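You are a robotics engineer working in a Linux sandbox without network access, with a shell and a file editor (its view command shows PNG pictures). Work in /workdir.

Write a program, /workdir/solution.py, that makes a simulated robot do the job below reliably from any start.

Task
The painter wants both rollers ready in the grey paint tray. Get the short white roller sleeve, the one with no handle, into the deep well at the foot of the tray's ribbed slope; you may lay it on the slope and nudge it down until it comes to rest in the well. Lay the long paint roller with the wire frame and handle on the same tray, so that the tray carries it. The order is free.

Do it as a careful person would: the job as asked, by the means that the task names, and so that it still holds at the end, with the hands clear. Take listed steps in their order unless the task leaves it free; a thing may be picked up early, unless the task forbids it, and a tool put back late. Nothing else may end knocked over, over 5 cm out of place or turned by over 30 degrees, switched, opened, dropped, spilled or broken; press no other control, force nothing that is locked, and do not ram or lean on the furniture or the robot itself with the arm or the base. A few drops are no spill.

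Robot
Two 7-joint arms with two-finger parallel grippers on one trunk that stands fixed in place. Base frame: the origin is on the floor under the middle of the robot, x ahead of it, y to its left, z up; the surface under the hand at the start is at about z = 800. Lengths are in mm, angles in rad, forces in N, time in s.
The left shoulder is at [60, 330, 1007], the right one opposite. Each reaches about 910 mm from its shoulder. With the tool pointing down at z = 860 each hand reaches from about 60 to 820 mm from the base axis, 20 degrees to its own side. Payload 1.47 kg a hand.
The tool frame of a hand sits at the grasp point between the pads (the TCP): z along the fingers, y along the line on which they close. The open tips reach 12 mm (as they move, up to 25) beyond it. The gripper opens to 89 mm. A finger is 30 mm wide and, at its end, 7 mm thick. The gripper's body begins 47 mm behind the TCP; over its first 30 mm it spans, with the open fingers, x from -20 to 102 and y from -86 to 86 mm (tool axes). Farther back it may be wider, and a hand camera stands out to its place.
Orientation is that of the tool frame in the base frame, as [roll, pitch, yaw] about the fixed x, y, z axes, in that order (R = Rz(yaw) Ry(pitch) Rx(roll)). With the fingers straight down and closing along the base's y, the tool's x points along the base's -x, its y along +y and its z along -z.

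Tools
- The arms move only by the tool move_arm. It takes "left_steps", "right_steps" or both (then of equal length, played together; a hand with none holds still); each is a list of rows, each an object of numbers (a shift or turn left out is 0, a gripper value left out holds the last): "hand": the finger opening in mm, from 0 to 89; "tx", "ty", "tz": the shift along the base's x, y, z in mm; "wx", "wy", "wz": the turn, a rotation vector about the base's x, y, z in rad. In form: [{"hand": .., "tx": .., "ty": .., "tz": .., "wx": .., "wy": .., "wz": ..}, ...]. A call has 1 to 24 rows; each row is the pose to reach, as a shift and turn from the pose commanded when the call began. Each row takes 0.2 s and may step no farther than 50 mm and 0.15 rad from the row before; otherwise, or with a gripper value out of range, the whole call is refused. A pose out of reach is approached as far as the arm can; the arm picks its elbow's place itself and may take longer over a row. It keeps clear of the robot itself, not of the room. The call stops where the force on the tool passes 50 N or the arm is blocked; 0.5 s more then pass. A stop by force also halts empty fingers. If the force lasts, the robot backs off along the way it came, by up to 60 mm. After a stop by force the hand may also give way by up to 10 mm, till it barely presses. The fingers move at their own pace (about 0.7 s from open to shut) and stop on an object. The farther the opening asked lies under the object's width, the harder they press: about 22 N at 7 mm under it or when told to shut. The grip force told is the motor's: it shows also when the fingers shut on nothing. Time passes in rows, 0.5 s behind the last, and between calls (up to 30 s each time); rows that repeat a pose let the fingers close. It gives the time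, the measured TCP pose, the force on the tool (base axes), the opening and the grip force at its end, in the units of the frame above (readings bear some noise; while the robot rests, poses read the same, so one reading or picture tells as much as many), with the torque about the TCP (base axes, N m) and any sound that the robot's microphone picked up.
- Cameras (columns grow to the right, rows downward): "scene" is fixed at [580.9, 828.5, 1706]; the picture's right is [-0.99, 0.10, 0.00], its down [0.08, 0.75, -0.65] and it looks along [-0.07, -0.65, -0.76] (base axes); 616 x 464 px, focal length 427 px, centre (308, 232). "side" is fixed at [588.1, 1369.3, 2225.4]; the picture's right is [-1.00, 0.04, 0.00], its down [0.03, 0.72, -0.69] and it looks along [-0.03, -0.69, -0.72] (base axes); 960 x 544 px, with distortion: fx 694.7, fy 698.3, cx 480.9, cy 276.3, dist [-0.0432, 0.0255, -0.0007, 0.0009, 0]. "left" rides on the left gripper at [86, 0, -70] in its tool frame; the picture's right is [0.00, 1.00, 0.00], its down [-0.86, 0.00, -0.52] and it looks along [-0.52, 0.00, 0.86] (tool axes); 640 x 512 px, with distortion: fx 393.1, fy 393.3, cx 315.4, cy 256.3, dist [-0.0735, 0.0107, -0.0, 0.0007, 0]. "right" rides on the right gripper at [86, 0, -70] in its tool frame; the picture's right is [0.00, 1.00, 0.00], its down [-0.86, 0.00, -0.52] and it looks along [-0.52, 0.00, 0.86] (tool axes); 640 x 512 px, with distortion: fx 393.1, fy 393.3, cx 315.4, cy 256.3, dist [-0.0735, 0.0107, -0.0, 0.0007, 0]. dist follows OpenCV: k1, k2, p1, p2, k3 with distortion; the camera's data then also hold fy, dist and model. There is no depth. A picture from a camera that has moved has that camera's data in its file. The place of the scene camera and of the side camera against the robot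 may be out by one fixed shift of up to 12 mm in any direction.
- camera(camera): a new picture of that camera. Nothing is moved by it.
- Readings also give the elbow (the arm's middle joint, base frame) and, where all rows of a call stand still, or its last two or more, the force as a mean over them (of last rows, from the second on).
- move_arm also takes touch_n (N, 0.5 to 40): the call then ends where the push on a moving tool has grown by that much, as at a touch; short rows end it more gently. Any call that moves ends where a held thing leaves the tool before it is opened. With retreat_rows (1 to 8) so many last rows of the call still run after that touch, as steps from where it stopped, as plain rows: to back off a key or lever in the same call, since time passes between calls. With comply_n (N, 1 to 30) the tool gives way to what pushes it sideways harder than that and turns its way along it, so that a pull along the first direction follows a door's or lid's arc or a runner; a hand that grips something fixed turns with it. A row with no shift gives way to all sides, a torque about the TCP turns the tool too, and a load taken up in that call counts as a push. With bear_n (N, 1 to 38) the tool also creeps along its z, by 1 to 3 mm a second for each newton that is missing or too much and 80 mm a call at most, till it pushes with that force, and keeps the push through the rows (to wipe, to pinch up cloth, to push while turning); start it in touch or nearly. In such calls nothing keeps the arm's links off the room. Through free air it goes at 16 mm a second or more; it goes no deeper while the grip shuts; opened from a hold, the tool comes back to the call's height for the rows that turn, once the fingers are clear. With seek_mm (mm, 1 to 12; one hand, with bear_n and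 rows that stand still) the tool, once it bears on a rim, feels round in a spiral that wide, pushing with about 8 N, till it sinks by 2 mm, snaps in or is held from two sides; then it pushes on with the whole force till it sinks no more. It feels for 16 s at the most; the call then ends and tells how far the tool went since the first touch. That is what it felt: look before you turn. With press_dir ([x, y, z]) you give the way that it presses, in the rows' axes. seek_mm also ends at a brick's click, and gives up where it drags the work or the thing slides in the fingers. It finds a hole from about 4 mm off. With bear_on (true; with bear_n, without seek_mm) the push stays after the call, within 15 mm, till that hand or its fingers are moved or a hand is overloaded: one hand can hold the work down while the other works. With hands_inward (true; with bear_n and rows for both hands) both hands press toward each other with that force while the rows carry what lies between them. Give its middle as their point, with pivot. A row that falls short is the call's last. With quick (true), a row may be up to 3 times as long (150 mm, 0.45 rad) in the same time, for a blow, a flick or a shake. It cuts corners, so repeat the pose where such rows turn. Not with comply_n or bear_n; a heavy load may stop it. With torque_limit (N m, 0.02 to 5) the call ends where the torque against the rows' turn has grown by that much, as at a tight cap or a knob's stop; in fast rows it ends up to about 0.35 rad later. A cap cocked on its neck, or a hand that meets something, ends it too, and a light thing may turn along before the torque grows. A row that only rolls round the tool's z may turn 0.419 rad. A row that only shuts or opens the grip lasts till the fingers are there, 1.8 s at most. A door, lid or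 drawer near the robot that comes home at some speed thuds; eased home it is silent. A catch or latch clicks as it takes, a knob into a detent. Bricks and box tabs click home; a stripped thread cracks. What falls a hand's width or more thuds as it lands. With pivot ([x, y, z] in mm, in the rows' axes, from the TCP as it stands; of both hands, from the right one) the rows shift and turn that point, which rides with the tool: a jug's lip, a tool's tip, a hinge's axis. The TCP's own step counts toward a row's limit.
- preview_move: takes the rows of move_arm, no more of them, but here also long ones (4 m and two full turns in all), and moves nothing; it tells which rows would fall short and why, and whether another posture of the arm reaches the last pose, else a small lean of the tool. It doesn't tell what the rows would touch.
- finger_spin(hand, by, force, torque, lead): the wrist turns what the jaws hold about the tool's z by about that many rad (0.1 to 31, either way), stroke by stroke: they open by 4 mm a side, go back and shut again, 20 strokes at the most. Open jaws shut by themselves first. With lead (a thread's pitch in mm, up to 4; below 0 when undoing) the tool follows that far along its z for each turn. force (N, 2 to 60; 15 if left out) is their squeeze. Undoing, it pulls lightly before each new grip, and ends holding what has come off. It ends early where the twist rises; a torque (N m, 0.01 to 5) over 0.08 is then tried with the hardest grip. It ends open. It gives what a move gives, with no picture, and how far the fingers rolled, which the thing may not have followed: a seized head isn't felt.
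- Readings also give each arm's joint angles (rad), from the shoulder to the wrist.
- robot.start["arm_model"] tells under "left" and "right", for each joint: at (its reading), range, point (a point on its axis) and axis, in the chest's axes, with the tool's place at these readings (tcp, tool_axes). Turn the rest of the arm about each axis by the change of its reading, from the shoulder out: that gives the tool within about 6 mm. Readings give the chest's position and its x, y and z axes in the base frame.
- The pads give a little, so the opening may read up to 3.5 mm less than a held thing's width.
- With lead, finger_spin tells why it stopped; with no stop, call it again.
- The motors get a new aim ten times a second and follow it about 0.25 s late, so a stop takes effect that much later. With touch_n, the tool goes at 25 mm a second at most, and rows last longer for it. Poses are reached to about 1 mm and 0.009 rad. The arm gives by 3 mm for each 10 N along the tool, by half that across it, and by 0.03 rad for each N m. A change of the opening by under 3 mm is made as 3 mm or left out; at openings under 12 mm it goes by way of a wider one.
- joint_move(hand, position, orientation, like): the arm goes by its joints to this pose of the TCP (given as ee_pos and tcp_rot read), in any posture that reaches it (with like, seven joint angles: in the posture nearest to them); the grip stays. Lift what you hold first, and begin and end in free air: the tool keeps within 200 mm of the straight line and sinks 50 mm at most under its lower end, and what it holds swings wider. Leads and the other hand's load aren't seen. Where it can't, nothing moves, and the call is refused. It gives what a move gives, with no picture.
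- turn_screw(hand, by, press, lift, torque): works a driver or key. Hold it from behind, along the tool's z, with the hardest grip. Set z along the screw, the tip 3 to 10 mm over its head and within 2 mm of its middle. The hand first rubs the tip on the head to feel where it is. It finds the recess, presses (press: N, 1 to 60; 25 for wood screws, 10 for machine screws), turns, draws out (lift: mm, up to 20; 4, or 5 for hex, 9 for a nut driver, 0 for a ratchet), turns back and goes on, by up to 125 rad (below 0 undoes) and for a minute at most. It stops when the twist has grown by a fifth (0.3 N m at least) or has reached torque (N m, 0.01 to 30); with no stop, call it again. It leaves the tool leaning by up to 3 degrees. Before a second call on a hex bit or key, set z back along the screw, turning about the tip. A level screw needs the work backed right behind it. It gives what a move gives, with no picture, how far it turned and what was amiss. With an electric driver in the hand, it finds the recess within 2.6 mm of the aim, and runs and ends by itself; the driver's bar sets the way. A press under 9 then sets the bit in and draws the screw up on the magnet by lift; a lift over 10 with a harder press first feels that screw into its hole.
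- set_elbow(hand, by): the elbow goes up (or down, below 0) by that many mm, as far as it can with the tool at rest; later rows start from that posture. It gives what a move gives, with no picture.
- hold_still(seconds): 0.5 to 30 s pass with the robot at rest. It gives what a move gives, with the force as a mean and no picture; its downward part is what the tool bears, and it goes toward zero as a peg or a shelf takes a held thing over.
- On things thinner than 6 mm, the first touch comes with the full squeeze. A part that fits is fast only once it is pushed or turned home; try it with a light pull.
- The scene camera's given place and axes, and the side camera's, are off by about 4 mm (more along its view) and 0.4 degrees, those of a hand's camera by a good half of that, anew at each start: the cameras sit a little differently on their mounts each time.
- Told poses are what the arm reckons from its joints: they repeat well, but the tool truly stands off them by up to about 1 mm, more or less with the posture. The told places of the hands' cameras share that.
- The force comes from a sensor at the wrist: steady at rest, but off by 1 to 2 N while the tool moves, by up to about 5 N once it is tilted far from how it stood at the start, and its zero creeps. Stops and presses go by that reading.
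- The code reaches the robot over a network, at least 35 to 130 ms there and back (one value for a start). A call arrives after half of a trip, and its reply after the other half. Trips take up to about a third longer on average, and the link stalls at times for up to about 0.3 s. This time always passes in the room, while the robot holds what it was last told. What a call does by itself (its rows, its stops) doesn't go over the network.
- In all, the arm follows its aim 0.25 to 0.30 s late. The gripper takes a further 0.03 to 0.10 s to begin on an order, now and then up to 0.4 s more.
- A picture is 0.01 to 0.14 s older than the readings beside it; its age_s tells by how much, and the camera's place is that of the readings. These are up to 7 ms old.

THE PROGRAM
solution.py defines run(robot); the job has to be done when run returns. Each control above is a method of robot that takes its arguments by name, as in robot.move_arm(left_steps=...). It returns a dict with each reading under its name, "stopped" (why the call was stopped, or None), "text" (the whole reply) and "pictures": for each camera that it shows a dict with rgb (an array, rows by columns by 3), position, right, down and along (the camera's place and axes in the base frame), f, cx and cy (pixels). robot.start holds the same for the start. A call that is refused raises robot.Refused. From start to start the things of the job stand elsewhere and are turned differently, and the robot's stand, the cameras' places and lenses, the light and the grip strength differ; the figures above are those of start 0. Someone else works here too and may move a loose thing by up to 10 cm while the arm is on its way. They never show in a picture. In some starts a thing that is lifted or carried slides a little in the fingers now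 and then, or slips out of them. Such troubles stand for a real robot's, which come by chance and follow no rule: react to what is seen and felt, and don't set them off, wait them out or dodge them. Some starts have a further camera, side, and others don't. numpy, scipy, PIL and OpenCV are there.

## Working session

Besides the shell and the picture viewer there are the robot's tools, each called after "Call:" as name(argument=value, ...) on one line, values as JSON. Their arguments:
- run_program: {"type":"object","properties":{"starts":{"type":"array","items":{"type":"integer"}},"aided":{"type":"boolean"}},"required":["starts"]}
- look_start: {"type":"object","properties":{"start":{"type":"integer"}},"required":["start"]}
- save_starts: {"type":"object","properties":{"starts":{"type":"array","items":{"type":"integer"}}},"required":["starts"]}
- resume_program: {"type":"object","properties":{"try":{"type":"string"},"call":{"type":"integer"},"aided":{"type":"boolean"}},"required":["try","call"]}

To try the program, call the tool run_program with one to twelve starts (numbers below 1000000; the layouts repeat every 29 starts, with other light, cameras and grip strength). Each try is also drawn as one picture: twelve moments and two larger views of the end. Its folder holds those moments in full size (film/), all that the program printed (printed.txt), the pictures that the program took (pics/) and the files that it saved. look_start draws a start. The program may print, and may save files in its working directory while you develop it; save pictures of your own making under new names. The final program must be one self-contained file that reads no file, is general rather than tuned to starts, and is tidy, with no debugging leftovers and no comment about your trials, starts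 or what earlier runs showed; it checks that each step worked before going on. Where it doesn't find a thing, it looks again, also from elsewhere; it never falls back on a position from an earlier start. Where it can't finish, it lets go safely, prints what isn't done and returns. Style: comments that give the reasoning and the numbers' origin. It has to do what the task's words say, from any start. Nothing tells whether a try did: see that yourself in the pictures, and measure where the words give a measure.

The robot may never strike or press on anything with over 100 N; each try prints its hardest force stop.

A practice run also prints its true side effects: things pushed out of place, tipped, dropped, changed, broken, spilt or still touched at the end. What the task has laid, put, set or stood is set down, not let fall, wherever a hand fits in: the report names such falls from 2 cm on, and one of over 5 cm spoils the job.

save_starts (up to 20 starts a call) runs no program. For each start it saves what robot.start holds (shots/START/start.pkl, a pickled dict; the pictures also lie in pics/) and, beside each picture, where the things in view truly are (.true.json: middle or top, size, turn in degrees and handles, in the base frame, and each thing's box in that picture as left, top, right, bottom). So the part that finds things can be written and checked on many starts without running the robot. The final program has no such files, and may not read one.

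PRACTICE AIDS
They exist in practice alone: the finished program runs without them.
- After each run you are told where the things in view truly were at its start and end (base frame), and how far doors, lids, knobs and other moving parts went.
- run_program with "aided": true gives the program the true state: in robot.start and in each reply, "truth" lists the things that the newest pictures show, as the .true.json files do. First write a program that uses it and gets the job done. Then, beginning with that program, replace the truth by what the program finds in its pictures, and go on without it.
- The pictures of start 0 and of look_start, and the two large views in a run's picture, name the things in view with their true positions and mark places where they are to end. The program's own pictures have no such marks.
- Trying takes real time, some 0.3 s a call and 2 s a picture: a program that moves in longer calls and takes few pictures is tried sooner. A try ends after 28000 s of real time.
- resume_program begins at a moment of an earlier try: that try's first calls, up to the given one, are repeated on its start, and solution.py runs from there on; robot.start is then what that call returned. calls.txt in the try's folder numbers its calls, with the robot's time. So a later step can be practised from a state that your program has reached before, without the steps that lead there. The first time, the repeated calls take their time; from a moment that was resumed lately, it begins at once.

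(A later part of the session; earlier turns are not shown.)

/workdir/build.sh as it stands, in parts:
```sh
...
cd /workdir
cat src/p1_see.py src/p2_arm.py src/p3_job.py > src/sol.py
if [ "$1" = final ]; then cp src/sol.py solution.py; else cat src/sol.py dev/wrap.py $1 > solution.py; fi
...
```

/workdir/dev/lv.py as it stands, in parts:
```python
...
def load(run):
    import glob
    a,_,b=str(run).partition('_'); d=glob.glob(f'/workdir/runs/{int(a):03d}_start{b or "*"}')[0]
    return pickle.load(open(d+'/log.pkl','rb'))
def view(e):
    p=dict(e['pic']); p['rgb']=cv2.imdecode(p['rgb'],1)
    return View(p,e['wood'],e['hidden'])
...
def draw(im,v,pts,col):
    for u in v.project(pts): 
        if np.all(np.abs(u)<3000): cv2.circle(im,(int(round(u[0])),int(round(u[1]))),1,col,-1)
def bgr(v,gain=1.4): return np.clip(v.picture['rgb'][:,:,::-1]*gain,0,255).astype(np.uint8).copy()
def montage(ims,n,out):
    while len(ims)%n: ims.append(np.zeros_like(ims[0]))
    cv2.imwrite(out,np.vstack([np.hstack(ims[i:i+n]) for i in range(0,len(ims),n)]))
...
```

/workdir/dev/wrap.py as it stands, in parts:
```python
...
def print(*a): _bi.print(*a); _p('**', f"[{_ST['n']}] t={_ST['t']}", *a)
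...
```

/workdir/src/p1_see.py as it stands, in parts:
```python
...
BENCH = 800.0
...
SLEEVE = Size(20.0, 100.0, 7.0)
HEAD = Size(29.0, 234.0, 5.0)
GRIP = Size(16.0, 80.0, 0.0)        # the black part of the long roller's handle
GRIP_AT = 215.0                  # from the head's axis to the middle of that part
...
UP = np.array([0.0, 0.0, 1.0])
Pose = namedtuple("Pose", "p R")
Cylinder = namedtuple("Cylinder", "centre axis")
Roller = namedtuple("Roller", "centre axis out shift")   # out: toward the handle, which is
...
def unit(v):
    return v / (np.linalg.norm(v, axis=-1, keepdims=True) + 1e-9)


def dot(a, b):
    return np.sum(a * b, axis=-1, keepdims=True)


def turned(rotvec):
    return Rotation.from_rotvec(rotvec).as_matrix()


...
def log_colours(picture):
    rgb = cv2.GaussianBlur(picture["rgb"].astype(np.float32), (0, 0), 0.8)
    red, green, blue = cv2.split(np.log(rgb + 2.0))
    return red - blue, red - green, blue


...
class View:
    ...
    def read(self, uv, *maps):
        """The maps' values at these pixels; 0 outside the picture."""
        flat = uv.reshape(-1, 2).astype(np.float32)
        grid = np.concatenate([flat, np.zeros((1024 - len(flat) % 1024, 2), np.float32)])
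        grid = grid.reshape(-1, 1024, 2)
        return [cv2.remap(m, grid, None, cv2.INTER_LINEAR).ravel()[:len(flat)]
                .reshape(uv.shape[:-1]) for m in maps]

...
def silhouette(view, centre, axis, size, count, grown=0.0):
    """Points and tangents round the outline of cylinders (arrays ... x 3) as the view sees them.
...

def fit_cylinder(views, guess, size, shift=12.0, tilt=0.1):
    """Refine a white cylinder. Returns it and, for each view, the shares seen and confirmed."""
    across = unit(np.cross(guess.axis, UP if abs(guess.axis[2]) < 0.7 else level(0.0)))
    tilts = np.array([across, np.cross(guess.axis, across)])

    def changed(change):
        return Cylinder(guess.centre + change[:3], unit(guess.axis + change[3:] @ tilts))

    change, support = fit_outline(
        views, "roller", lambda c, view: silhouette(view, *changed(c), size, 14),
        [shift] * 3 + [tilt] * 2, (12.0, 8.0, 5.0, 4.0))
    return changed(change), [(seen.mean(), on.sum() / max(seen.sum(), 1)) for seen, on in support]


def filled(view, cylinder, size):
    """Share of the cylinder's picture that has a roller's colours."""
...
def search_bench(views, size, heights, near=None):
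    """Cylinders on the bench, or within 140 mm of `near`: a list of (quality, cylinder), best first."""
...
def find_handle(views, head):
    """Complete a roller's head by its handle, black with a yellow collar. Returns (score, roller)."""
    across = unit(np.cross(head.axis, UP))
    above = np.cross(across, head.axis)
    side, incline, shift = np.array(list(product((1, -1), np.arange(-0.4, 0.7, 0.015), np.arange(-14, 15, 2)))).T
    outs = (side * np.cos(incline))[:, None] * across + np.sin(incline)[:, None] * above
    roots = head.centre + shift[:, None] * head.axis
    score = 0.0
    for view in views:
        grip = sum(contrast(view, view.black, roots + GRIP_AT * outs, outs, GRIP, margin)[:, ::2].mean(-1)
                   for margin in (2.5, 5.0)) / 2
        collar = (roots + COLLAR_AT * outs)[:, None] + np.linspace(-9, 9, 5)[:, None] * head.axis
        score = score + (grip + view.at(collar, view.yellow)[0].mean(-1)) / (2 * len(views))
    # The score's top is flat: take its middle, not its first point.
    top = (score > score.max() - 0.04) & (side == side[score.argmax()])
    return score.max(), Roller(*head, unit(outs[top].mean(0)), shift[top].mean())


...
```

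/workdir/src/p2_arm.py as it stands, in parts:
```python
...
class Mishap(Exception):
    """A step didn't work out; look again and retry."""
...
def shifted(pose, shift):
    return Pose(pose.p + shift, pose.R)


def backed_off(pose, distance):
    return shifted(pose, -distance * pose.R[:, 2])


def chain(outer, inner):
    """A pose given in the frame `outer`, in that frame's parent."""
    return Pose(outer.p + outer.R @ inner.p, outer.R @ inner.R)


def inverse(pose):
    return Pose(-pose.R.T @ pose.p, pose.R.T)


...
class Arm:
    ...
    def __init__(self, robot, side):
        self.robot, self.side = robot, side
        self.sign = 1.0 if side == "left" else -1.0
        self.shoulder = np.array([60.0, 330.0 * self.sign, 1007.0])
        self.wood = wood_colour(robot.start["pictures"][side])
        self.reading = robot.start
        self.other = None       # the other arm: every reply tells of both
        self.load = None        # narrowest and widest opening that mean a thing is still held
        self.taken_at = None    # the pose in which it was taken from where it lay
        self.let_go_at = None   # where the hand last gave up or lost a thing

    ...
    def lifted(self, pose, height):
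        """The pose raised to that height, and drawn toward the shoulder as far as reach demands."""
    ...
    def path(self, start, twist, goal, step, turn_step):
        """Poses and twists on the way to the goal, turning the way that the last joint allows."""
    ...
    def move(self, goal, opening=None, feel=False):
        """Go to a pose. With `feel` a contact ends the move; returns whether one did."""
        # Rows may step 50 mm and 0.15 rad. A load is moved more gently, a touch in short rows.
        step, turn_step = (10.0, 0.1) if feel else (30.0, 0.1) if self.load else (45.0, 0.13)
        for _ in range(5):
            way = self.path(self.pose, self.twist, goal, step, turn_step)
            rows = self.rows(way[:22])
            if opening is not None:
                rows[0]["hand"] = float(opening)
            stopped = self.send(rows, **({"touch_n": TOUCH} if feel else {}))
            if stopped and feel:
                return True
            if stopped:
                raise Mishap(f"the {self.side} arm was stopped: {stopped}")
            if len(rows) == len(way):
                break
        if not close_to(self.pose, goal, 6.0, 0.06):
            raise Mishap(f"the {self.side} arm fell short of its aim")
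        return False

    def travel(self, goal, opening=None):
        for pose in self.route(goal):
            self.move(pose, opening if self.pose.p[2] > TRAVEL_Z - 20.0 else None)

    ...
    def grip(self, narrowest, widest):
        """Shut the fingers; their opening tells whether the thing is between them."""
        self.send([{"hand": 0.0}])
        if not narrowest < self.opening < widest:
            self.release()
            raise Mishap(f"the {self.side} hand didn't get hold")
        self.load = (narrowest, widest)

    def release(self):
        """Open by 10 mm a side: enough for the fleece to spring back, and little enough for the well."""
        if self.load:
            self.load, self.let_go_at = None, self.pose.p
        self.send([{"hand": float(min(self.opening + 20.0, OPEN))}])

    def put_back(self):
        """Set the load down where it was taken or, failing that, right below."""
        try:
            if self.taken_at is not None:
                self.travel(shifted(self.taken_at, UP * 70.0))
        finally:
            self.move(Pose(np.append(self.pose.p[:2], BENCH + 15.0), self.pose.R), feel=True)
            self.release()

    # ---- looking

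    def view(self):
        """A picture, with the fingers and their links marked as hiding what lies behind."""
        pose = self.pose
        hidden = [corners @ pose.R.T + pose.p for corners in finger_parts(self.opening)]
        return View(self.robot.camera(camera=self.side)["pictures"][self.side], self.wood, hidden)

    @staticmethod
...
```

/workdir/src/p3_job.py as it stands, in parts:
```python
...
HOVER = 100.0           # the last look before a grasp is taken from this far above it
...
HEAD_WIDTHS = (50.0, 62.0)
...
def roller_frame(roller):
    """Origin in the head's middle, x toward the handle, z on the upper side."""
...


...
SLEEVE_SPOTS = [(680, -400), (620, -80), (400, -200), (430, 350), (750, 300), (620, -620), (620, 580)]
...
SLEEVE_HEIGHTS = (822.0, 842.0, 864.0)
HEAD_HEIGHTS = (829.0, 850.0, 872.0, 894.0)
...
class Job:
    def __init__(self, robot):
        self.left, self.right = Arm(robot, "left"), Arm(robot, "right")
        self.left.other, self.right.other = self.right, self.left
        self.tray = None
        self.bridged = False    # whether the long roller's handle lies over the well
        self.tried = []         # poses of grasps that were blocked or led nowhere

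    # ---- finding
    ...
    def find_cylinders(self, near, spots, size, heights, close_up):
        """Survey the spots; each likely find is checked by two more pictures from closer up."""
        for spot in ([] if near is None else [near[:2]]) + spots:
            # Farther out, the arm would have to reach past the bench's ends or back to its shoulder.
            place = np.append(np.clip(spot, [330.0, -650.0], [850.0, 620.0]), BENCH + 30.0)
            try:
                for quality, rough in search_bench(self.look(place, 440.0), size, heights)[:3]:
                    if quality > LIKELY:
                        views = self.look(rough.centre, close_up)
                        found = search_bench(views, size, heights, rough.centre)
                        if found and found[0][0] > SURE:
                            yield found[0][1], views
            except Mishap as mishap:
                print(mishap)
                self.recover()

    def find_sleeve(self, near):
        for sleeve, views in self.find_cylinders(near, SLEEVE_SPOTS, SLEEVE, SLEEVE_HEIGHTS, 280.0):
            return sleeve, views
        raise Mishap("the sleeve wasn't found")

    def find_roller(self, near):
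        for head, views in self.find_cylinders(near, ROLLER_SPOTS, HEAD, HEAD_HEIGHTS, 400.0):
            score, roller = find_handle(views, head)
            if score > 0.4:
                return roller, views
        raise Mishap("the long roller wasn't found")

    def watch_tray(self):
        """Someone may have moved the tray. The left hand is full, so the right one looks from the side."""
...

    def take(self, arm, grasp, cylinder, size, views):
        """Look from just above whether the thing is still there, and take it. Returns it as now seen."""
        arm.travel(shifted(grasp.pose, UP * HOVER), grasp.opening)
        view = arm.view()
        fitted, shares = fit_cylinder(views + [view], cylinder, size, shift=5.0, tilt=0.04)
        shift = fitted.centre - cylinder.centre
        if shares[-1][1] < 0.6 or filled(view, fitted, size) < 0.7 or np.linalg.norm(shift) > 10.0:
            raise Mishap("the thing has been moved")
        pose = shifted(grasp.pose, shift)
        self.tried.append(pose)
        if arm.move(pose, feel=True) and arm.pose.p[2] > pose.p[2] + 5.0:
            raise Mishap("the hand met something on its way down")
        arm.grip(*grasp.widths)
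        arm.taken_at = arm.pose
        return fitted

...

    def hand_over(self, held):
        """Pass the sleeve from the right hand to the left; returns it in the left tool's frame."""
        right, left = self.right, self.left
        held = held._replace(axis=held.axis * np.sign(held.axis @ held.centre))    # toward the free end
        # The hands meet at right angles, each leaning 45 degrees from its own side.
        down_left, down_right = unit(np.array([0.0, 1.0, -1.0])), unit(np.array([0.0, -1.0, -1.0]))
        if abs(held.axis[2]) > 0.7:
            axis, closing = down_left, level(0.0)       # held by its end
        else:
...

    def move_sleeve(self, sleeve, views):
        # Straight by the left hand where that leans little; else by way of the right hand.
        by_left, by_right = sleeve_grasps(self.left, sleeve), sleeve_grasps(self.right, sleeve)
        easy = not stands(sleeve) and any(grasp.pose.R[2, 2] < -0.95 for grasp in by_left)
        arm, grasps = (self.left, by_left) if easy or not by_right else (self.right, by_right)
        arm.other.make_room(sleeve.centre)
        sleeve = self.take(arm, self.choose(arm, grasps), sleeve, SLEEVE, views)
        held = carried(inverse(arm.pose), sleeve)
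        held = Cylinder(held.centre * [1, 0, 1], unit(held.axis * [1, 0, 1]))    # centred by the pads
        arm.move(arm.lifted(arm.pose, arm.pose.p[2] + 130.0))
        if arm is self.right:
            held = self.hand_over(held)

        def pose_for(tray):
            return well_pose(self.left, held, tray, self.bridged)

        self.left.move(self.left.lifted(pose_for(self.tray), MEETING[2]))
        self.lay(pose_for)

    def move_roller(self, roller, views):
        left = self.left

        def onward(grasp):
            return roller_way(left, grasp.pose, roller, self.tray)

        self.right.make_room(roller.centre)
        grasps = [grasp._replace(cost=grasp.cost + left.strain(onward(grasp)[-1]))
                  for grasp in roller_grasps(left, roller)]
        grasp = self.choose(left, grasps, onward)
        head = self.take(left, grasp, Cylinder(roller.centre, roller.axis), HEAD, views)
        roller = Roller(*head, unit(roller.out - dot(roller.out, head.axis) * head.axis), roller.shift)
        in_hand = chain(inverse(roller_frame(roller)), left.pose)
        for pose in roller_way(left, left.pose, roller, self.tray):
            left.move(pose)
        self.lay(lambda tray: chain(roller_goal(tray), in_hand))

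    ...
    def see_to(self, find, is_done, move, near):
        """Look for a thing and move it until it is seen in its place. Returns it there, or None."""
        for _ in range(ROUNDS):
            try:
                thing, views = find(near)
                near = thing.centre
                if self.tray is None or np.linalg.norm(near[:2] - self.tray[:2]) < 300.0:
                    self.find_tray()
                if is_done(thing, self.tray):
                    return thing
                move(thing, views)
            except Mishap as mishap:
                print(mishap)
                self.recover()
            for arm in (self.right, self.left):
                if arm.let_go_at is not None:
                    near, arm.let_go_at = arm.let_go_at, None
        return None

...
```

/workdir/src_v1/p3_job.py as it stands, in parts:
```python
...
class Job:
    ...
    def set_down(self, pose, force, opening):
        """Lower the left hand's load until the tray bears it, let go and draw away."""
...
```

```bash
cd /workdir && cut -c1-260 runs/010_start9/dev.txt | head -60; echo; cut -c1-260 runs/010_start15/dev.txt
```

```text
   V0 [4] t=9.0 truth sleeve[630,-448,850]y-11t0 roller[758,224,829]y-174t0 tray[412,268,832]y87t0
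  search_bench [6] (V0,V1) ((1.00,([631,-448,851],[0.01,0.0,1.0]))) next ((0.53,[837,-184,851]))
  search_bench [10] (V2,V3) ((1.00,([631,-449,851],[0.0,0.0,1.0]))) next ()
  search_tray [12] V4(0.82,Tray(409.9,264.7,87.2))
  choose [13] right(0.00,([631,-449,886],z[-0.0,-0.0,-1.0]x[0.98,-0.2,-0.0]),74.00)
  take [18] ([631,-449,851],[-0.0,-0.0,1.0]) open 32.8
   V6 [33] t=58.8 truth sleeve[358,167,946]y118t90 roller[758,224,829]y-174t0 tray[412,268,832]y87t0
  search_tray [33] V6(0.45,Tray(409.1,246.4,86.8)) local (0.61,Tray(410.1,268.4,87.1))
   [36] t=65.5 STOP  row 9 (left hand): the force on the tool changed  [377.6, 167.4, 832.4] [580.9, -107.5, 1139.3] 32.5 88.7
  lay [38] ([378,167,831],z[-0.0,0.0,-1.0]x[1.0,-0.05,-0.0]) dz 1.1
   V7 [42] t=74.3 truth sleeve[358,176,824]y87t90 roller[758,224,829]y-174t0 tray[413,268,833]y87t0
  search_bench [44] (V7,V8) ((1.00,([356,174,825],[1.0,-0.05,0.02]))) next ((0.53,[617,268,835]))
  search_bench [48] (V9,V10) ((1.00,([356,175,824],[1.0,-0.05,-0.02]))) next ()
  search_tray [50] V11(0.83,Tray(409.8,265.0,87.2)) local (0.83,Tray(409.8,265.0,87.2))
  search_bench [54] (V12,V13) ((0.93,([637,202,829],[-0.11,0.99,-0.0]))) next ()
  search_bench [58] (V14,V15) ((0.98,([636,203,829],[-0.11,0.99,-0.01]))) next ((0.28,[627,281,828]))
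  find_handle [58] (0.80,([636,203,829],[-0.11,0.99,-0.01],[0.99,0.11,-0.07],6.33))
  search_tray [60] V16(0.83,Tray(409.8,264.9,87.2)) local (0.83,Tray(409.7,264.9,87.2))
  choose [61] left(0.18,([636,203,833],z[0.0,-0.01,-1.0]x[-0.11,0.99,-0.01]),78.00)
** [64] t=111.0 the thing has been moved
  search_bench [70] (V18,V19) ((0.97,([636,203,830],[-0.11,0.99,-0.0]))) next ((0.26,[645,129,829]))
  search_bench [74] (V20,V21) ((0.97,([636,203,829],[-0.11,0.99,-0.01]))) next ((0.31,[628,273,832]))
  find_handle [74] (0.78,([636,203,829],[-0.11,0.99,-0.01],[0.99,0.11,-0.06],5.45))
  search_tray [76] V22(0.82,Tray(410.1,264.7,87.2)) local (0.82,Tray(410.1,264.7,87.2))
  choose [77] left(0.18,([636,203,833],z[0.0,-0.01,-1.0]x[-0.11,0.99,-0.01]),78.00)
** [80] t=136.9 the thing has been moved
  search_bench [86] (V24,V25) ((0.96,([636,203,829],[-0.11,0.99,-0.01]))) next ((0.26,[645,130,828]))
  search_bench [90] (V26,V27) ((0.96,([636,203,829],[-0.11,0.99,-0.01]))) next ((0.31,[628,274,832]))
  find_handle [90] (0.77,([636,203,829],[-0.11,0.99,-0.01],[0.99,0.11,-0.06],5.27))
  search_tray [92] V28(0.81,Tray(409.8,264.7,87.2)) local (0.81,Tray(409.9,264.6,87.2))
  choose [93] left(0.18,([636,203,833],z[0.0,-0.01,-1.0]x[-0.11,0.99,-0.01]),78.00)
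** [96] t=162.7 the thing has been moved
  search_bench [102] (V30,V31) ((0.96,([636,203,830],[-0.11,0.99,-0.01]))) next ((0.26,[645,129,829]))
  search_bench [106] (V32,V33) ((0.97,([636,203,829],[-0.11,0.99,-0.01]))) next ((0.26,[627,281,840]))
  find_handle [106] (0.79,([636,203,829],[-0.11,0.99,-0.01],[0.99,0.11,-0.07],6.00))
  search_tray [108] V34(0.82,Tray(410.3,265.0,87.2)) local (0.82,Tray(410.3,265.0,87.2))
  choose [109] left(0.18,([636,203,833],z[0.0,-0.01,-1.0]x[-0.11,0.99,-0.01]),78.00)
** [112] t=189.6 the thing has been moved
  search_bench [118] (V36,V37) ((0.96,([636,203,829],[-0.11,0.99,-0.01]))) next ((0.26,[645,130,828]))
  search_bench [122] (V38,V39) ((0.97,([636,203,829],[-0.11,0.99,-0.01]))) next ((0.30,[628,273,832]))
  find_handle [122] (0.80,([636,203,829],[-0.11,0.99,-0.01],[0.99,0.11,-0.07],6.00))
  search_tray [124] V40(0.80,Tray(410.2,264.9,87.2)) local (0.80,Tray(410.3,265.0,87.2))
  choose [125] left(0.18,([636,203,833],z[0.0,-0.01,-1.0]x[-0.11,0.99,-0.01]),78.00)
** [128] t=219.4 the thing has been moved
  search_bench [134] (V42,V43) ((0.98,([636,203,830],[-0.11,0.99,-0.01]))) next ((0.26,[645,130,829]))
  search_bench [138] (V44,V45) ((0.98,([636,203,829],[-0.11,0.99,-0.01]))) next ((0.31,[628,274,832]))
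  find_handle [138] (0.80,([636,203,829],[-0.11,0.99,-0.01],[0.99,0.11,-0.07],6.00))
  search_tray [140] V46(0.82,Tray(409.9,264.7,87.2)) local (0.81,Tray(409.9,264.7,87.2))
  choose [141] left(0.18,([636,203,833],z[0.0,-0.01,-1.0]x[-0.11,0.99,-0.01]),78.00)
** [144] t=245.1 the thing has been moved
  search_bench [150] (V48,V49) ((0.98,([637,203,830],[-0.11,0.99,-0.01]))) next ((0.27,[627,291,836]))
  search_bench [154] (V50,V51) ((0.97,([637,203,829],[-0.11,0.99,-0.01]))) next ()
  find_handle [154] (0.78,([637,203,829],[-0.11,0.99,-0.01],[0.99,0.11,-0.06],5.20))
  search_tray [156] V52(0.83,Tray(410.1,264.9,87.2)) local (0.83,Tray(410.1,264.9,87.2))
  choose [157] left(0.18,([637,203,833],z[0.0,-0.01,-1.0]x[-0.11,0.99,-0.01]),78.00)
** [160] t=270.1 the thing has been moved
  search_bench [166] (V54,V55) ((0.98,([637,203,830],[-0.11,0.99,-0.01]))) next ((0.24,[626,290,834]))
  search_bench [170] (V56,V57) ((0.97,([636,203,829],[-0.11,0.99,-0.01]))) next ((0.30,[628,273,831]))
  find_handle [170] (0.77,([636,203,829],[-0.11,0.99,-0.01],[0.99,0.11,-0.06],5.33))
  search_tray [172] V58(0.84,Tray(410.1,265.0,87.2)) local (0.83,Tray(410.1,265.0,87.2))

   V0 [4] t=9.5 truth sleeve[701,-401,850]y177t0 roller[812,326,829]y-84t0 tray[413,301,832]y84t0
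  search_bench [6] (V0,V1) ((1.00,([702,-402,853],[0.0,0.0,1.0]))) next ((0.43,[482,-554,831]))
  search_bench [10] (V2,V3) ((1.00,([702,-402,853],[-0.0,-0.0,1.0]))) next ((0.19,[834,-475,805]))
  search_tray [12] V4(0.89,Tray(415.1,300.4,84.0))
  choose [13] right(0.00,([702,-402,888],z[0.0,0.0,-1.0]x[0.99,-0.11,0.0]),74.00)
  take [18] ([702,-402,853],[-0.01,0.0,1.0]) open 32.9
   V6 [33] t=56.6 truth sleeve[365,204,938]y-51t99 roller[812,326,829]y-84t0 tray[413,301,832]y84t0
  search_tray [33] V6(0.49,Tray(413.3,303.9,83.9)) local (0.47,Tray(414.1,304.4,84.4))
   [36] t=62.2 STOP  row 7 (left hand): the force on the tool changed  [377.6, 202.3, 847.7] [586.0, -72.2, 1138.2] 32.4 88.8
  lay [38] ([377,203,831],z[-0.01,0.0,-1.0]x[0.99,-0.1,-0.01]) dz 16.7
   V7 [42] t=69.9 truth sleeve[367,204,824]y-96t90 roller[812,326,829]y-84t0 tray[413,301,833]y84t0
  search_bench [44] (V7,V8) ((1.00,([369,202,820],[0.99,-0.1,-0.04]))) next ()
  search_bench [48] (V9,V10) ((0.96,([369,203,819],[0.99,-0.1,-0.01]))) next ()
  search_tray [50] V11(0.90,Tray(415.9,300.3,83.9)) local (0.90,Tray(415.9,300.3,83.9))
  search_bench [54] (V12,V13) ((0.99,([833,207,828],[0.99,0.11,-0.01]))) next ((0.40,[920,217,831]))
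  search_bench [58] (V14,V15) ((1.00,([833,204,825],[0.99,0.11,0.02]))) next ((0.31,[917,212,820]))
  find_handle [58] (0.96,([833,204,825],[0.99,0.11,0.02],[-0.1,0.99,-0.09],-6.00))
  choose [59] left(0.78,([832,203,829],z[0.37,0.04,-0.93]x[0.92,0.1,0.37]),78.00)
  take [64] ([833,205,826],[0.99,0.1,0.01]) open 57.6
   V17 [75] t=125.4 truth sleeve[367,204,824]y-96t90 roller[417,248,969]y83t13 tray[413,301,833]y84t0
  search_tray [75] V17(0.59,Tray(412.6,302.7,83.5)) local (0.60,Tray(412.6,302.7,83.5))
   [78] t=131.3 STOP  row 6 (left hand): the force on the tool changed  [425.3, 370.3, 905.6] [586.1, -72.3, 1138.4] 57.1 88.8
   V18 [82] t=133.3 truth sleeve[367,204,824]y-96t90 roller[415,248,969]y83t14 tray[413,301,832]y84t0
  search_tray [82] V18(0.52,Tray(413.0,302.7,83.7)) local (0.52,Tray(413.0,302.6,83.7))
   [85] t=138.4 STOP  row 5 (left hand): the force on the tool changed  [424.2, 370.4, 905.6] [586.1, -72.3, 1138.5] 57.1 88.8
   V19 [89] t=140.4 truth sleeve[367,204,824]y-96t90 roller[417,249,970]y83t12 tray[413,301,832]y84t0
  search_tray [89] V19(0.56,Tray(412.9,302.6,83.6)) local (0.53,Tray(413.0,302.7,83.6))
   [92] t=145.6 STOP  row 6 (left hand): the force on the tool changed  [424.5, 370.1, 904.0] [586.1, -72.4, 1138.5] 57.1 88.8
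** [93] t=146.8 the tray wasn't felt where it is seen
   [99] t=162.3 STOP  row 3 (left hand): the force on the tool changed  [830.2, 205.0, 881.8] [420.1, -360.2, 1150.2] 57.1 88.8
   V20 [104] t=169.8 truth sleeve[367,204,824]y-96t90 roller[827,319,829]y-88t0 tray[413,301,832]y84t0
  search_bench [106] (V20,V21) ((0.97,([840,197,833],[1.0,0.04,-0.04]))) next ((0.35,[920,200,838]))
  search_bench [110] (V22,V23) ((0.96,([839,200,825],[1.0,0.04,0.0]))) next ((0.34,[924,203,821]))
  find_handle [110] (0.87,([839,200,825],[1.0,0.04,0.0],[-0.04,1.0,0.0],-6.00))
  choose [111] left(1.21,([813,199,828],z[0.36,0.01,-0.93]x[0.93,0.04,0.36]),78.00)
  take [116] ([839,199,826],[1.0,0.04,-0.01]) open 57.6
   V25 [127] t=214.7 truth sleeve[367,204,824]y-96t90 roller[418,250,981]y84t2 tray[413,301,832]y84t0
  search_tray [127] V25(0.69,Tray(412.9,303.3,83.3)) local (0.69,Tray(412.8,303.2,83.3))
   [130] t=220.9 STOP  row 9 (left hand): the force on the tool changed  [450.0, 367.2, 878.7] [509.0, -98.8, 1138.7] 57.6 88.8
  lay [132] ([450,367,874],z[-0.38,0.01,-0.93]x[-0.92,0.12,0.37]) dz 4.4
   V26 [137] t=234.1 truth sleeve[367,204,824]y-96t90 roller[417,250,882]y83t6 tray[413,301,832]y84t0
  search_bench [139] (V26,V27) ((1.00,([427,369,868],[-0.99,0.11,-0.0]))) next ()
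  search_bench [143] (V28,V29) ((1.00,([427,369,868],[-0.99,0.11,-0.01]))) next ()
  find_handle [143] (0.96,([427,369,868],[-0.99,0.11,-0.01],[-0.12,-0.99,0.07],-4.94))
  search_tray [145] V30(0.85,Tray(415.7,300.0,83.9)) local (0.86,Tray(415.6,300.0,83.9))
  search_bench [149] (V31,V32) ((0.72,([369,203,821],[0.99,-0.1,-0.01]))) next ()
** [151] t=253.0 Both rollers are seen in their places.
```

```bash
cd /workdir && cut -c1-260 runs/010_start0/dev.txt; cat dev/lv.py
```

```text
   V0 [4] t=9.9 truth sleeve[638,-399,850]y-119t0 roller[793,304,829]y-1t0 tray[443,411,832]y98t0
  search_bench [6] (V0,V1) ((0.96,([642,-397,852],[0.0,0.0,1.0]))) next ((0.47,[841,-142,853]))
  search_bench [10] (V2,V3) ((0.98,([642,-397,851],[-0.01,0.0,1.0]))) next ()
  search_tray [12] V4(0.90,Tray(446.2,409.6,97.8))
  choose [13] right(0.00,([642,-397,886],z[0.01,-0.0,-1.0]x[0.99,-0.11,0.01]),74.00)
  take [18] ([642,-397,851],[-0.0,0.0,1.0]) open 33.2
   V6 [33] t=62.5 truth sleeve[415,304,944]y-83t90 roller[793,304,829]y-1t0 tray[443,411,832]y98t0
  search_tray [33] V6(0.49,Tray(439.7,414.5,97.2)) local (0.49,Tray(439.7,414.4,97.2))
   [36] t=69.2 STOP  row 9 (left hand): the force on the tool changed  [432.5, 306.9, 834.3] [617.6, 37.0, 1139.1] 33.2 88.4
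  lay [38] ([432,306,831],z[-0.0,-0.0,-1.0]x[0.99,0.14,-0.0]) dz 3.3
   V7 [42] t=77.6 truth sleeve[415,303,824]y-82t90 roller[793,304,829]y-1t0 tray[445,411,833]y98t0
  search_bench [44] (V7,V8) ((0.99,([419,302,824],[0.99,0.13,-0.0]))) next ((0.45,[576,36,838]))
  search_bench [48] (V9,V10) ((0.99,([418,302,825],[0.99,0.14,-0.01]))) next ()
  search_tray [50] V11(0.88,Tray(448.9,410.0,98.0)) local (0.89,Tray(448.9,410.1,98.0))
  search_bench [54] (V12,V13) ((0.87,([915,308,833],[0.01,1.0,-0.0]))) next ()
  search_bench [58] (V14,V15) ((0.87,([915,308,832],[0.01,1.0,-0.01]))) next ()
  find_handle [58] (0.75,([915,308,832],[0.01,1.0,-0.01],[-1.0,0.01,-0.02],-6.40))
  choose [59] left(1.37,([812,303,838],z[0.26,-0.0,-0.97]x[0.97,-0.01,0.26]),36.00)
  take [64] ([915,308,831],[0.0,1.0,0.01]) open 6.7
   V17 [74] t=133.9 truth sleeve[415,303,824]y-82t90 roller[462,358,981]y99t3 tray[445,411,833]y98t0
  search_tray [74] V17(0.65,Tray(440.7,415.5,97.3)) local (0.62,Tray(440.8,415.9,97.5))
   [77] t=140.8 STOP  row 9 (left hand): the force on the tool changed  [458.4, 377.9, 887.9] [618.9, 36.5, 1138.4] 6.7 88.4
  lay [79] ([459,377,885],z[-0.01,0.2,-0.98]x[-0.13,0.97,0.2]) dz 2.8
   V18 [83] t=150.8 truth sleeve[416,303,824]y-82t90 roller[462,359,882]y98t6 tray[445,411,833]y98t0
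  search_bench [85] (V18,V19) ((1.00,([442,476,871],[0.99,0.15,-0.0]))) next ((0.29,[521,489,867]))
  search_bench [89] (V20,V21) ((1.00,([442,476,871],[0.99,0.15,0.0]))) next ((0.31,[526,489,867]))
  find_handle [89] (0.99,([442,476,871],[0.99,0.15,0.0],[0.15,-0.99,0.06],6.00))
  search_tray [91] V22(0.84,Tray(449.0,410.3,98.0)) local (0.85,Tray(449.0,410.3,98.0))
  search_bench [95] (V23,V24) ((0.79,([417,303,823],[0.99,0.14,-0.01]))) next ()
** [97] t=172.1 Both rollers are seen in their places.
"""load logged views: python3 dev/lv.py run out.png ncols i j k"""
import sys, pickle, cv2, numpy as np
sys.path.insert(0,'/workdir/src'); 
import sol
from sol import *
def load(run):
    import glob
    a,_,b=str(run).partition('_'); d=glob.glob(f'/workdir/runs/{int(a):03d}_start{b or "*"}')[0]
    return pickle.load(open(d+'/log.pkl','rb'))
def view(e):
    p=dict(e['pic']); p['rgb']=cv2.imdecode(p['rgb'],1)
    return View(p,e['wood'],e['hidden'])
def truth(e,name):
    for t in e['truth'] or []:
        if t['name']==name and 'centre' in t: return t
def draw(im,v,pts,col):
    for u in v.project(pts): 
        if np.all(np.abs(u)<3000): cv2.circle(im,(int(round(u[0])),int(round(u[1]))),1,col,-1)
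def bgr(v,gain=1.4): return np.clip(v.picture['rgb'][:,:,::-1]*gain,0,255).astype(np.uint8).copy()
def montage(ims,n,out):
    while len(ims)%n: ims.append(np.zeros_like(ims[0]))
    cv2.imwrite(out,np.vstack([np.hstack(ims[i:i+n]) for i in range(0,len(ims),n)]))
if __name__=='__main__':
    L=load(sys.argv[1]); ims=[]
    for i in sys.argv[4:]:
        v=view(L[int(i)]); im=bgr(v); cv2.putText(im,'V'+i,(5,20),0,0.7,(0,255,0),2)
        cs,_=cv2.findContours((v.clear<0.5).astype(np.uint8),0,1); cv2.drawContours(im,cs,-1,(0,0,255),1)
        ims.append(im)
    montage(ims,int(sys.argv[3]),sys.argv[2])
```

```bash
cd /workdir && python3 dev/lv.py 10_9 /tmp/a.png 2 14 15 17 23
```

```text
(no output)
```

View /tmp/a.png

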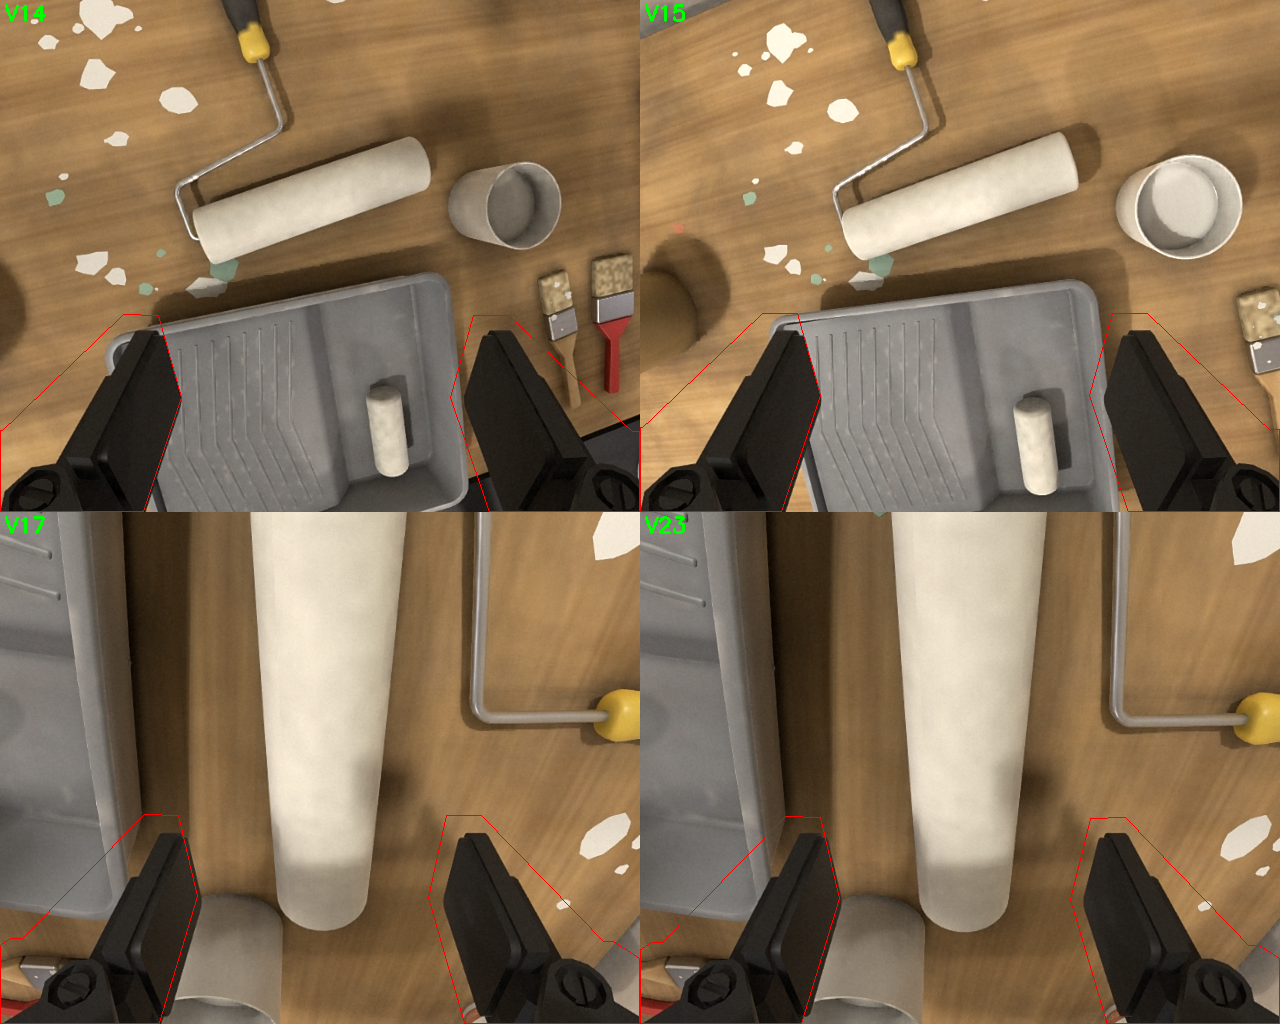

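```bash
cd /workdir && cat > dev/e4.py <<'EOF'
import sys; sys.path.insert(0,'/workdir/dev')
from lv import *
L=load(sys.argv[1]); ids=list(map(int,sys.argv[3:]))
size=HEAD if sys.argv[2]=='h' else SLEEVE
vs=[view(L[i]) for i in ids]
f=search_bench(vs[:2],size,HEAD_HEIGHTS if size is HEAD else SLEEVE_HEIGHTS)
c=f[0][1]
fit,sh=fit_cylinder(vs,c,size,shift=5.0,tilt=0.04)
print(c,fit,sh,filled(vs[-1],fit,size))
v=vs[-1]; im=bgr(v); draw(im,v,silhouette(v,*fit,size,14)[0],(0,0,255))
m=cv2.cvtColor((v.roller*255).astype(np.uint8),cv2.COLOR_GRAY2BGR); draw(m,v,silhouette(v,*fit,size,14)[0],(0,0,255))
montage([im,m],2,'/tmp/a.png')
w,t,b=(c-w for c,w in zip(log_colours(v.picture),L[ids[-1]]['wood'])); t=t-0.38*w
for y in range(20,420,50): print(y,[f'{w[y,x]:.2f}/{t[y,x]:.2f}/{b[y,x]:.2f}/{(w-2*t+0.07*b)[y,x]:.2f}' for x in (290,325,360)], v.picture['rgb'][y,325])
print(L[ids[-1]]['wood'])
EOF
python3 dev/e4.py 10_9 h 14 15 17
```

```text
Cylinder(centre=array([636.44714684, 202.80792764, 828.87399867]), axis=array([-0.11308559,  0.99356455, -0.00641393])) Cylinder(centre=array([636.48965271, 202.81727502, 828.84056453]), axis=array([-0.11452206,  0.99341057, -0.00448832])) [(np.float64(1.0), np.float64(0.9821428571428571)), (np.float64(1.0), np.float64(0.9821428571428571)), (np.float64(0.7142857142857143), np.float64(0.125))] 1.0
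20 ['-0.51/-0.01/1.01/-0.42', '-0.51/-0.01/0.96/-0.42', '-0.50/-0.02/0.89/-0.40'] [164 155 139]
70 ['-0.51/-0.01/1.02/-0.43', '-0.50/-0.01/0.98/-0.41', '-0.49/-0.02/0.87/-0.38'] [167 159 140]
120 ['-0.51/-0.01/1.03/-0.42', '-0.51/-0.01/1.00/-0.42', '-0.49/-0.01/0.90/-0.40'] [170 162 145]
170 ['-0.51/-0.01/1.02/-0.43', '-0.51/-0.01/0.99/-0.43', '-0.49/-0.02/0.87/-0.39'] [168 159 143]
220 ['-0.52/-0.01/1.02/-0.44', '-0.52/-0.00/0.98/-0.44', '-0.49/-0.02/0.85/-0.39'] [166 157 142]
270 ['-0.52/-0.01/1.05/-0.43', '-0.51/-0.01/0.99/-0.43', '-0.45/-0.01/0.65/-0.39'] [168 159 143]
320 ['-0.52/-0.01/0.94/-0.45', '-0.51/-0.01/0.96/-0.43', '-0.47/-0.02/0.79/-0.38'] [163 154 138]
370 ['-0.47/0.00/0.48/-0.44', '-0.43/-0.01/0.47/-0.38', '-0.38/0.00/0.39/-0.36'] [108  99  84]
[0.6728463172912598, 0.257840633392334, 3.98427677154541]
```

View /tmp/a.png

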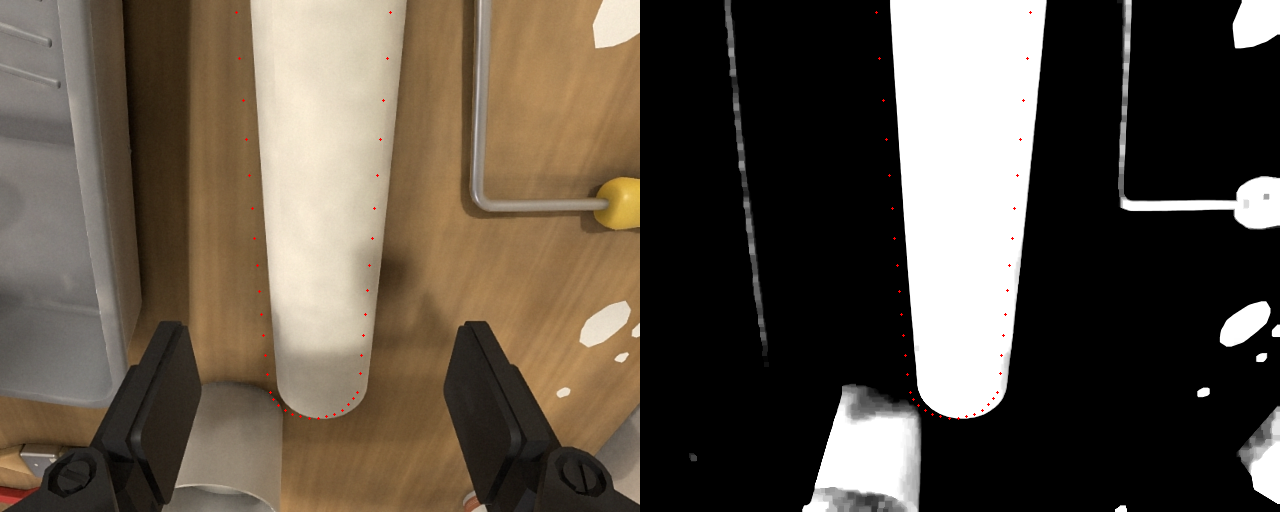

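```bash
cd /workdir && python3 - <<'EOF'
import re
p='src/p2_arm.py'; s=open(p).read()
s=s.replace('''        self.taken_at = None    # the pose in which it was taken from where it lay
''','''        self.heavy_end = None   # tool frame: the end that sinks if a long load sags in the fingers
        self.taken_at = None    # the pose in which it was taken from where it lay
''')
s=s.replace('''(10.0, 0.1) if feel else''','''(10.0, 0.03) if feel else''')
s=s.replace('''        self.load = (narrowest, widest)
''','''        self.load, self.heavy_end, self.taken_at = (narrowest, widest), None, self.pose
''')
old=s[s.index('    def put_back(self):'):s.index('    # ---- looking')]
new='''    def set_down(self, pose):
        """Lower the load until it is borne; returns whether that is within 20 mm of the pose.

        A long load that has sagged touches early with its heavy end. The hand then goes on down,
        turning about that end, so that the other end doesn't fall.
        """
        if not self.move(shifted(pose, UP * -20.0), feel=True):
            return False
        p, R = self.pose
        if self.heavy_end is not None and p[2] > pose.p[2] + 8.0:
            lever = R @ self.heavy_end
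            angle = min((p[2] - pose.p[2] + 5.0) / np.linalg.norm(lever), 0.35)
            turn = turned(angle * unit(np.cross(lever, UP)))
            self.move(Pose(p + lever - turn @ lever, turn @ R), feel=True)
        return self.pose.p[2] < pose.p[2] + 20.0

    def put_back(self):
        """Set the load down where it was taken or, failing that, right below."""
        try:
            if self.taken_at is not None:
                self.travel(shifted(self.taken_at, UP * 70.0))
        finally:
            self.set_down(Pose(np.append(self.pose.p[:2], BENCH + 30.0), self.pose.R))
            self.release()

'''
s=s.replace(old,new)
open(p,'w').write(s)

p='src/p3_job.py'; s=open(p).read()
old=s[s.index('    def take(self'):s.index('    def hand_over')]
new='''    def take(self, arm, grasp, cylinder, size):
        """Look from just above whether the thing is still there, and take it. Returns it as now seen."""
        arm.travel(shifted(grasp.pose, UP * HOVER), grasp.opening)
        view = arm.view()
        fitted, ((_, confirmed),) = fit_cylinder([view], cylinder, size, shift=(5.0, 5.0, 1.5), tilt=0.03)
        # With the hand turned, the error of the camera's mount points another way: meet half-way.
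        shift = (fitted.centre - cylinder.centre) * [0.5, 0.5, 0.0]
        if confirmed < 0.6 or filled(view, fitted, size) < 0.7 or np.linalg.norm(shift) > 6.0:
            # If it was doubted here before and has been found here again, this view is at fault.
            if all(np.linalg.norm(cylinder.centre - place) > 8.0 for place in self.doubted):
                self.doubted.append(cylinder.centre)
                raise Mishap("the thing isn't where it was seen")
            shift = np.zeros(3)
        pose = shifted(grasp.pose, shift)
        self.tried.append(pose)
        if arm.move(pose, feel=True) and arm.pose.p[2] > pose.p[2] + 5.0:
            raise Mishap("the hand met something on its way down")
        arm.grip(*grasp.widths)
        return cylinder._replace(centre=cylinder.centre + shift)

    def lay(self, pose_for):
        """Lower the left hand's load until the tray bears it, let go and draw away.

        pose_for(tray) tells where that should be. A load may have slid in the fingers, so it is
        the touch that counts; but one that comes much too high is the rim or something else.
        """
        left = self.left
        for _ in range(3):
            self.watch_tray()
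            pose, height = pose_for(self.tray), left.pose.p[2]
            left.move(left.lifted(pose, height))
            left.move(shifted(pose, UP * 70.0))
            if left.set_down(pose):
                left.release()
                left.move(backed_off(left.pose, 60.0))
                return
            left.move(left.lifted(left.pose, height))
        raise Mishap("the tray wasn't felt where it is seen")

'''
s=s.replace(old,new)
s=s.replace('''        self.tried = []         # poses of grasps that were blocked or led nowhere
''','''        self.tried = []         # poses of earlier grasps: a second try takes another, if it can
        self.doubted = []       # places where the last look before a grasp didn't show the thing
''')
s=s.replace("yield found[0][1], views","yield found[0][1], views")
s=s.replace('''        for sleeve, views in self.find_cylinders(near, SLEEVE_SPOTS, SLEEVE, SLEEVE_HEIGHTS, 280.0):
            return sleeve, views''','''        for sleeve, _ in self.find_cylinders(near, SLEEVE_SPOTS, SLEEVE, SLEEVE_HEIGHTS, 280.0):
            return sleeve''')
s=s.replace("                return roller, views\n","                return roller\n")
s=s.replace("def move_sleeve(self, sleeve, views):","def move_sleeve(self, sleeve):")
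s=s.replace("sleeve, SLEEVE, views)","sleeve, SLEEVE)")
s=s.replace("def move_roller(self, roller, views):","def move_roller(self, roller):")
s=s.replace('''        head = self.take(left, grasp, Cylinder(roller.centre, roller.axis), HEAD, views)
        roller = Roller(*head, unit(roller.out - dot(roller.out, head.axis) * head.axis), roller.shift)
        in_hand = chain(inverse(roller_frame(roller)), left.pose)
''','''        head = self.take(left, grasp, Cylinder(roller.centre, roller.axis), HEAD)
        roller = roller._replace(centre=head.centre)
        in_hand = chain(inverse(roller_frame(roller)), left.pose)
        # The centre of mass lies between head and wire: the end beyond it is the one that may sink.
        end = roller.centre + (GRIP_AT + 20.0) * roller.out * (grasp.widths is HEAD_WIDTHS)
        left.heavy_end = left.pose.R.T @ (end - left.pose.p)
''')
s=s.replace("thing, views = find(near)","thing = find(near)").replace("move(thing, views)","move(thing)")
open(p,'w').write(s)

p='src/p1_see.py'; s=open(p).read()
s=s.replace("def fit_cylinder(views, guess, size, shift=12.0, tilt=0.1):","def fit_cylinder(views, guess, size, shift=(12.0, 12.0, 12.0), tilt=0.1):")
s=s.replace("[shift] * 3 + [tilt] * 2,","[*shift, tilt, tilt],")
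s=s.replace('''    # The score's top is flat: take its middle, not its first point.
''','''    # Pictures from above tell the incline poorly; most often the handle rests on the bench.
    over_bench = (roots + (GRIP_AT + 20.0) * outs)[:, 2] - GRIP.radius - BENCH
    score = score + 0.15 * (np.abs(over_bench) < 3.0) - (over_bench < -5.0)
    # The score's top is flat: take its middle, not its first point.
''')
open(p,'w').write(s)
EOF
./build.sh; cat dev/e1.py; ls runs
```

```text
import sys, time; sys.path.insert(0,'/workdir/dev')
from lv import *
def tsleeve(e):
    t=truth(e,'roller sleeve')
    if not t: return None
    c=np.array(t['centre'],float)
    return Cylinder(c, UP if t['tilt']<10 else level(np.radians(t['yaw']+90)))
def thead(e):
    r=truth(e,'paint roller')
    if not r: return None
    u=level(np.radians(r['yaw'])); c=r['centre']+120.5*u+6*np.cross(UP,u); c[2]-=120*np.sin(np.radians(r['tilt']))
    return Cylinder(c,np.cross(UP,u))
def pairs(L):
    i=0
    while i+1<len(L):
        a,b=L[i],L[i+1]
        d=np.linalg.norm(np.subtract(a['pic']['position'],b['pic']['position']))
        ang=np.arccos(np.dot(a['pic']['along'],b['pic']['along'])/np.linalg.norm(a['pic']['along'])/np.linalg.norm(b['pic']['along']))
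        if a['wood']==b['wood'] and b['call']-a['call']==2 and 60<d<170 and 0.2<ang<0.35: yield i,d; i+=2
        else: i+=1
if __name__=='__main__':
  what=sys.argv[1]; errs=[]
  for run in sys.argv[2:]:
    L=load(run); out=[]
    for i,d in pairs(L):
        vs=[view(L[i]),view(L[i+1])]
        T=(tsleeve if what=='s' else thead)(L[i+1])
        t0=time.time()
        f=search_bench(vs,SLEEVE,SLEEVE_HEIGHTS) if what=='s' else search_bench(vs,HEAD,HEAD_HEIGHTS)
        vis=T is not None and all(v.at(T.centre[None],v.clear)[0][0]>.9 for v in vs)
        good=[(q,c) for q,c in f if T is not None and np.linalg.norm(c.centre-T.centre)<40]
        bad=max([q for q,c in f if T is None or np.linalg.norm(c.centre-T.centre)>=40]+[0])
        s=f'{i}{"c" if d<100 else ""}:'
        if good:
            q,c=good[0]; e=c.centre-T.centre; s+=f'{q:.2f}{np.round(e).astype(int).tolist()}a{np.linalg.norm(np.cross(c.axis,T.axis)):.2f}'.replace(' ','')
            if q>.6: errs.append([*e,d<100,abs(T.axis[2])])
        elif vis: s+='MISS'
        if bad>0.3: s+=f'(F{bad:.2f})'
        out.append(s)
    print(run,' '.join(out))
  errs=np.array(errs)
  for c in (0,1):
    for st in (0,1):
        m=(errs[:,3]==c)&(errs[:,4]==st)
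        if m.any(): print('close',c,'stand',st,m.sum(),errs[m,:3].mean(0).round(1),errs[m,:3].std(0).round(1))
003_start4
004_start0
005_start4
006_start1
007_start1
008_start1
009_start0
009_start14
009_start20
009_start4
009_start7
009_start9
010_start0
010_start15
010_start9
```

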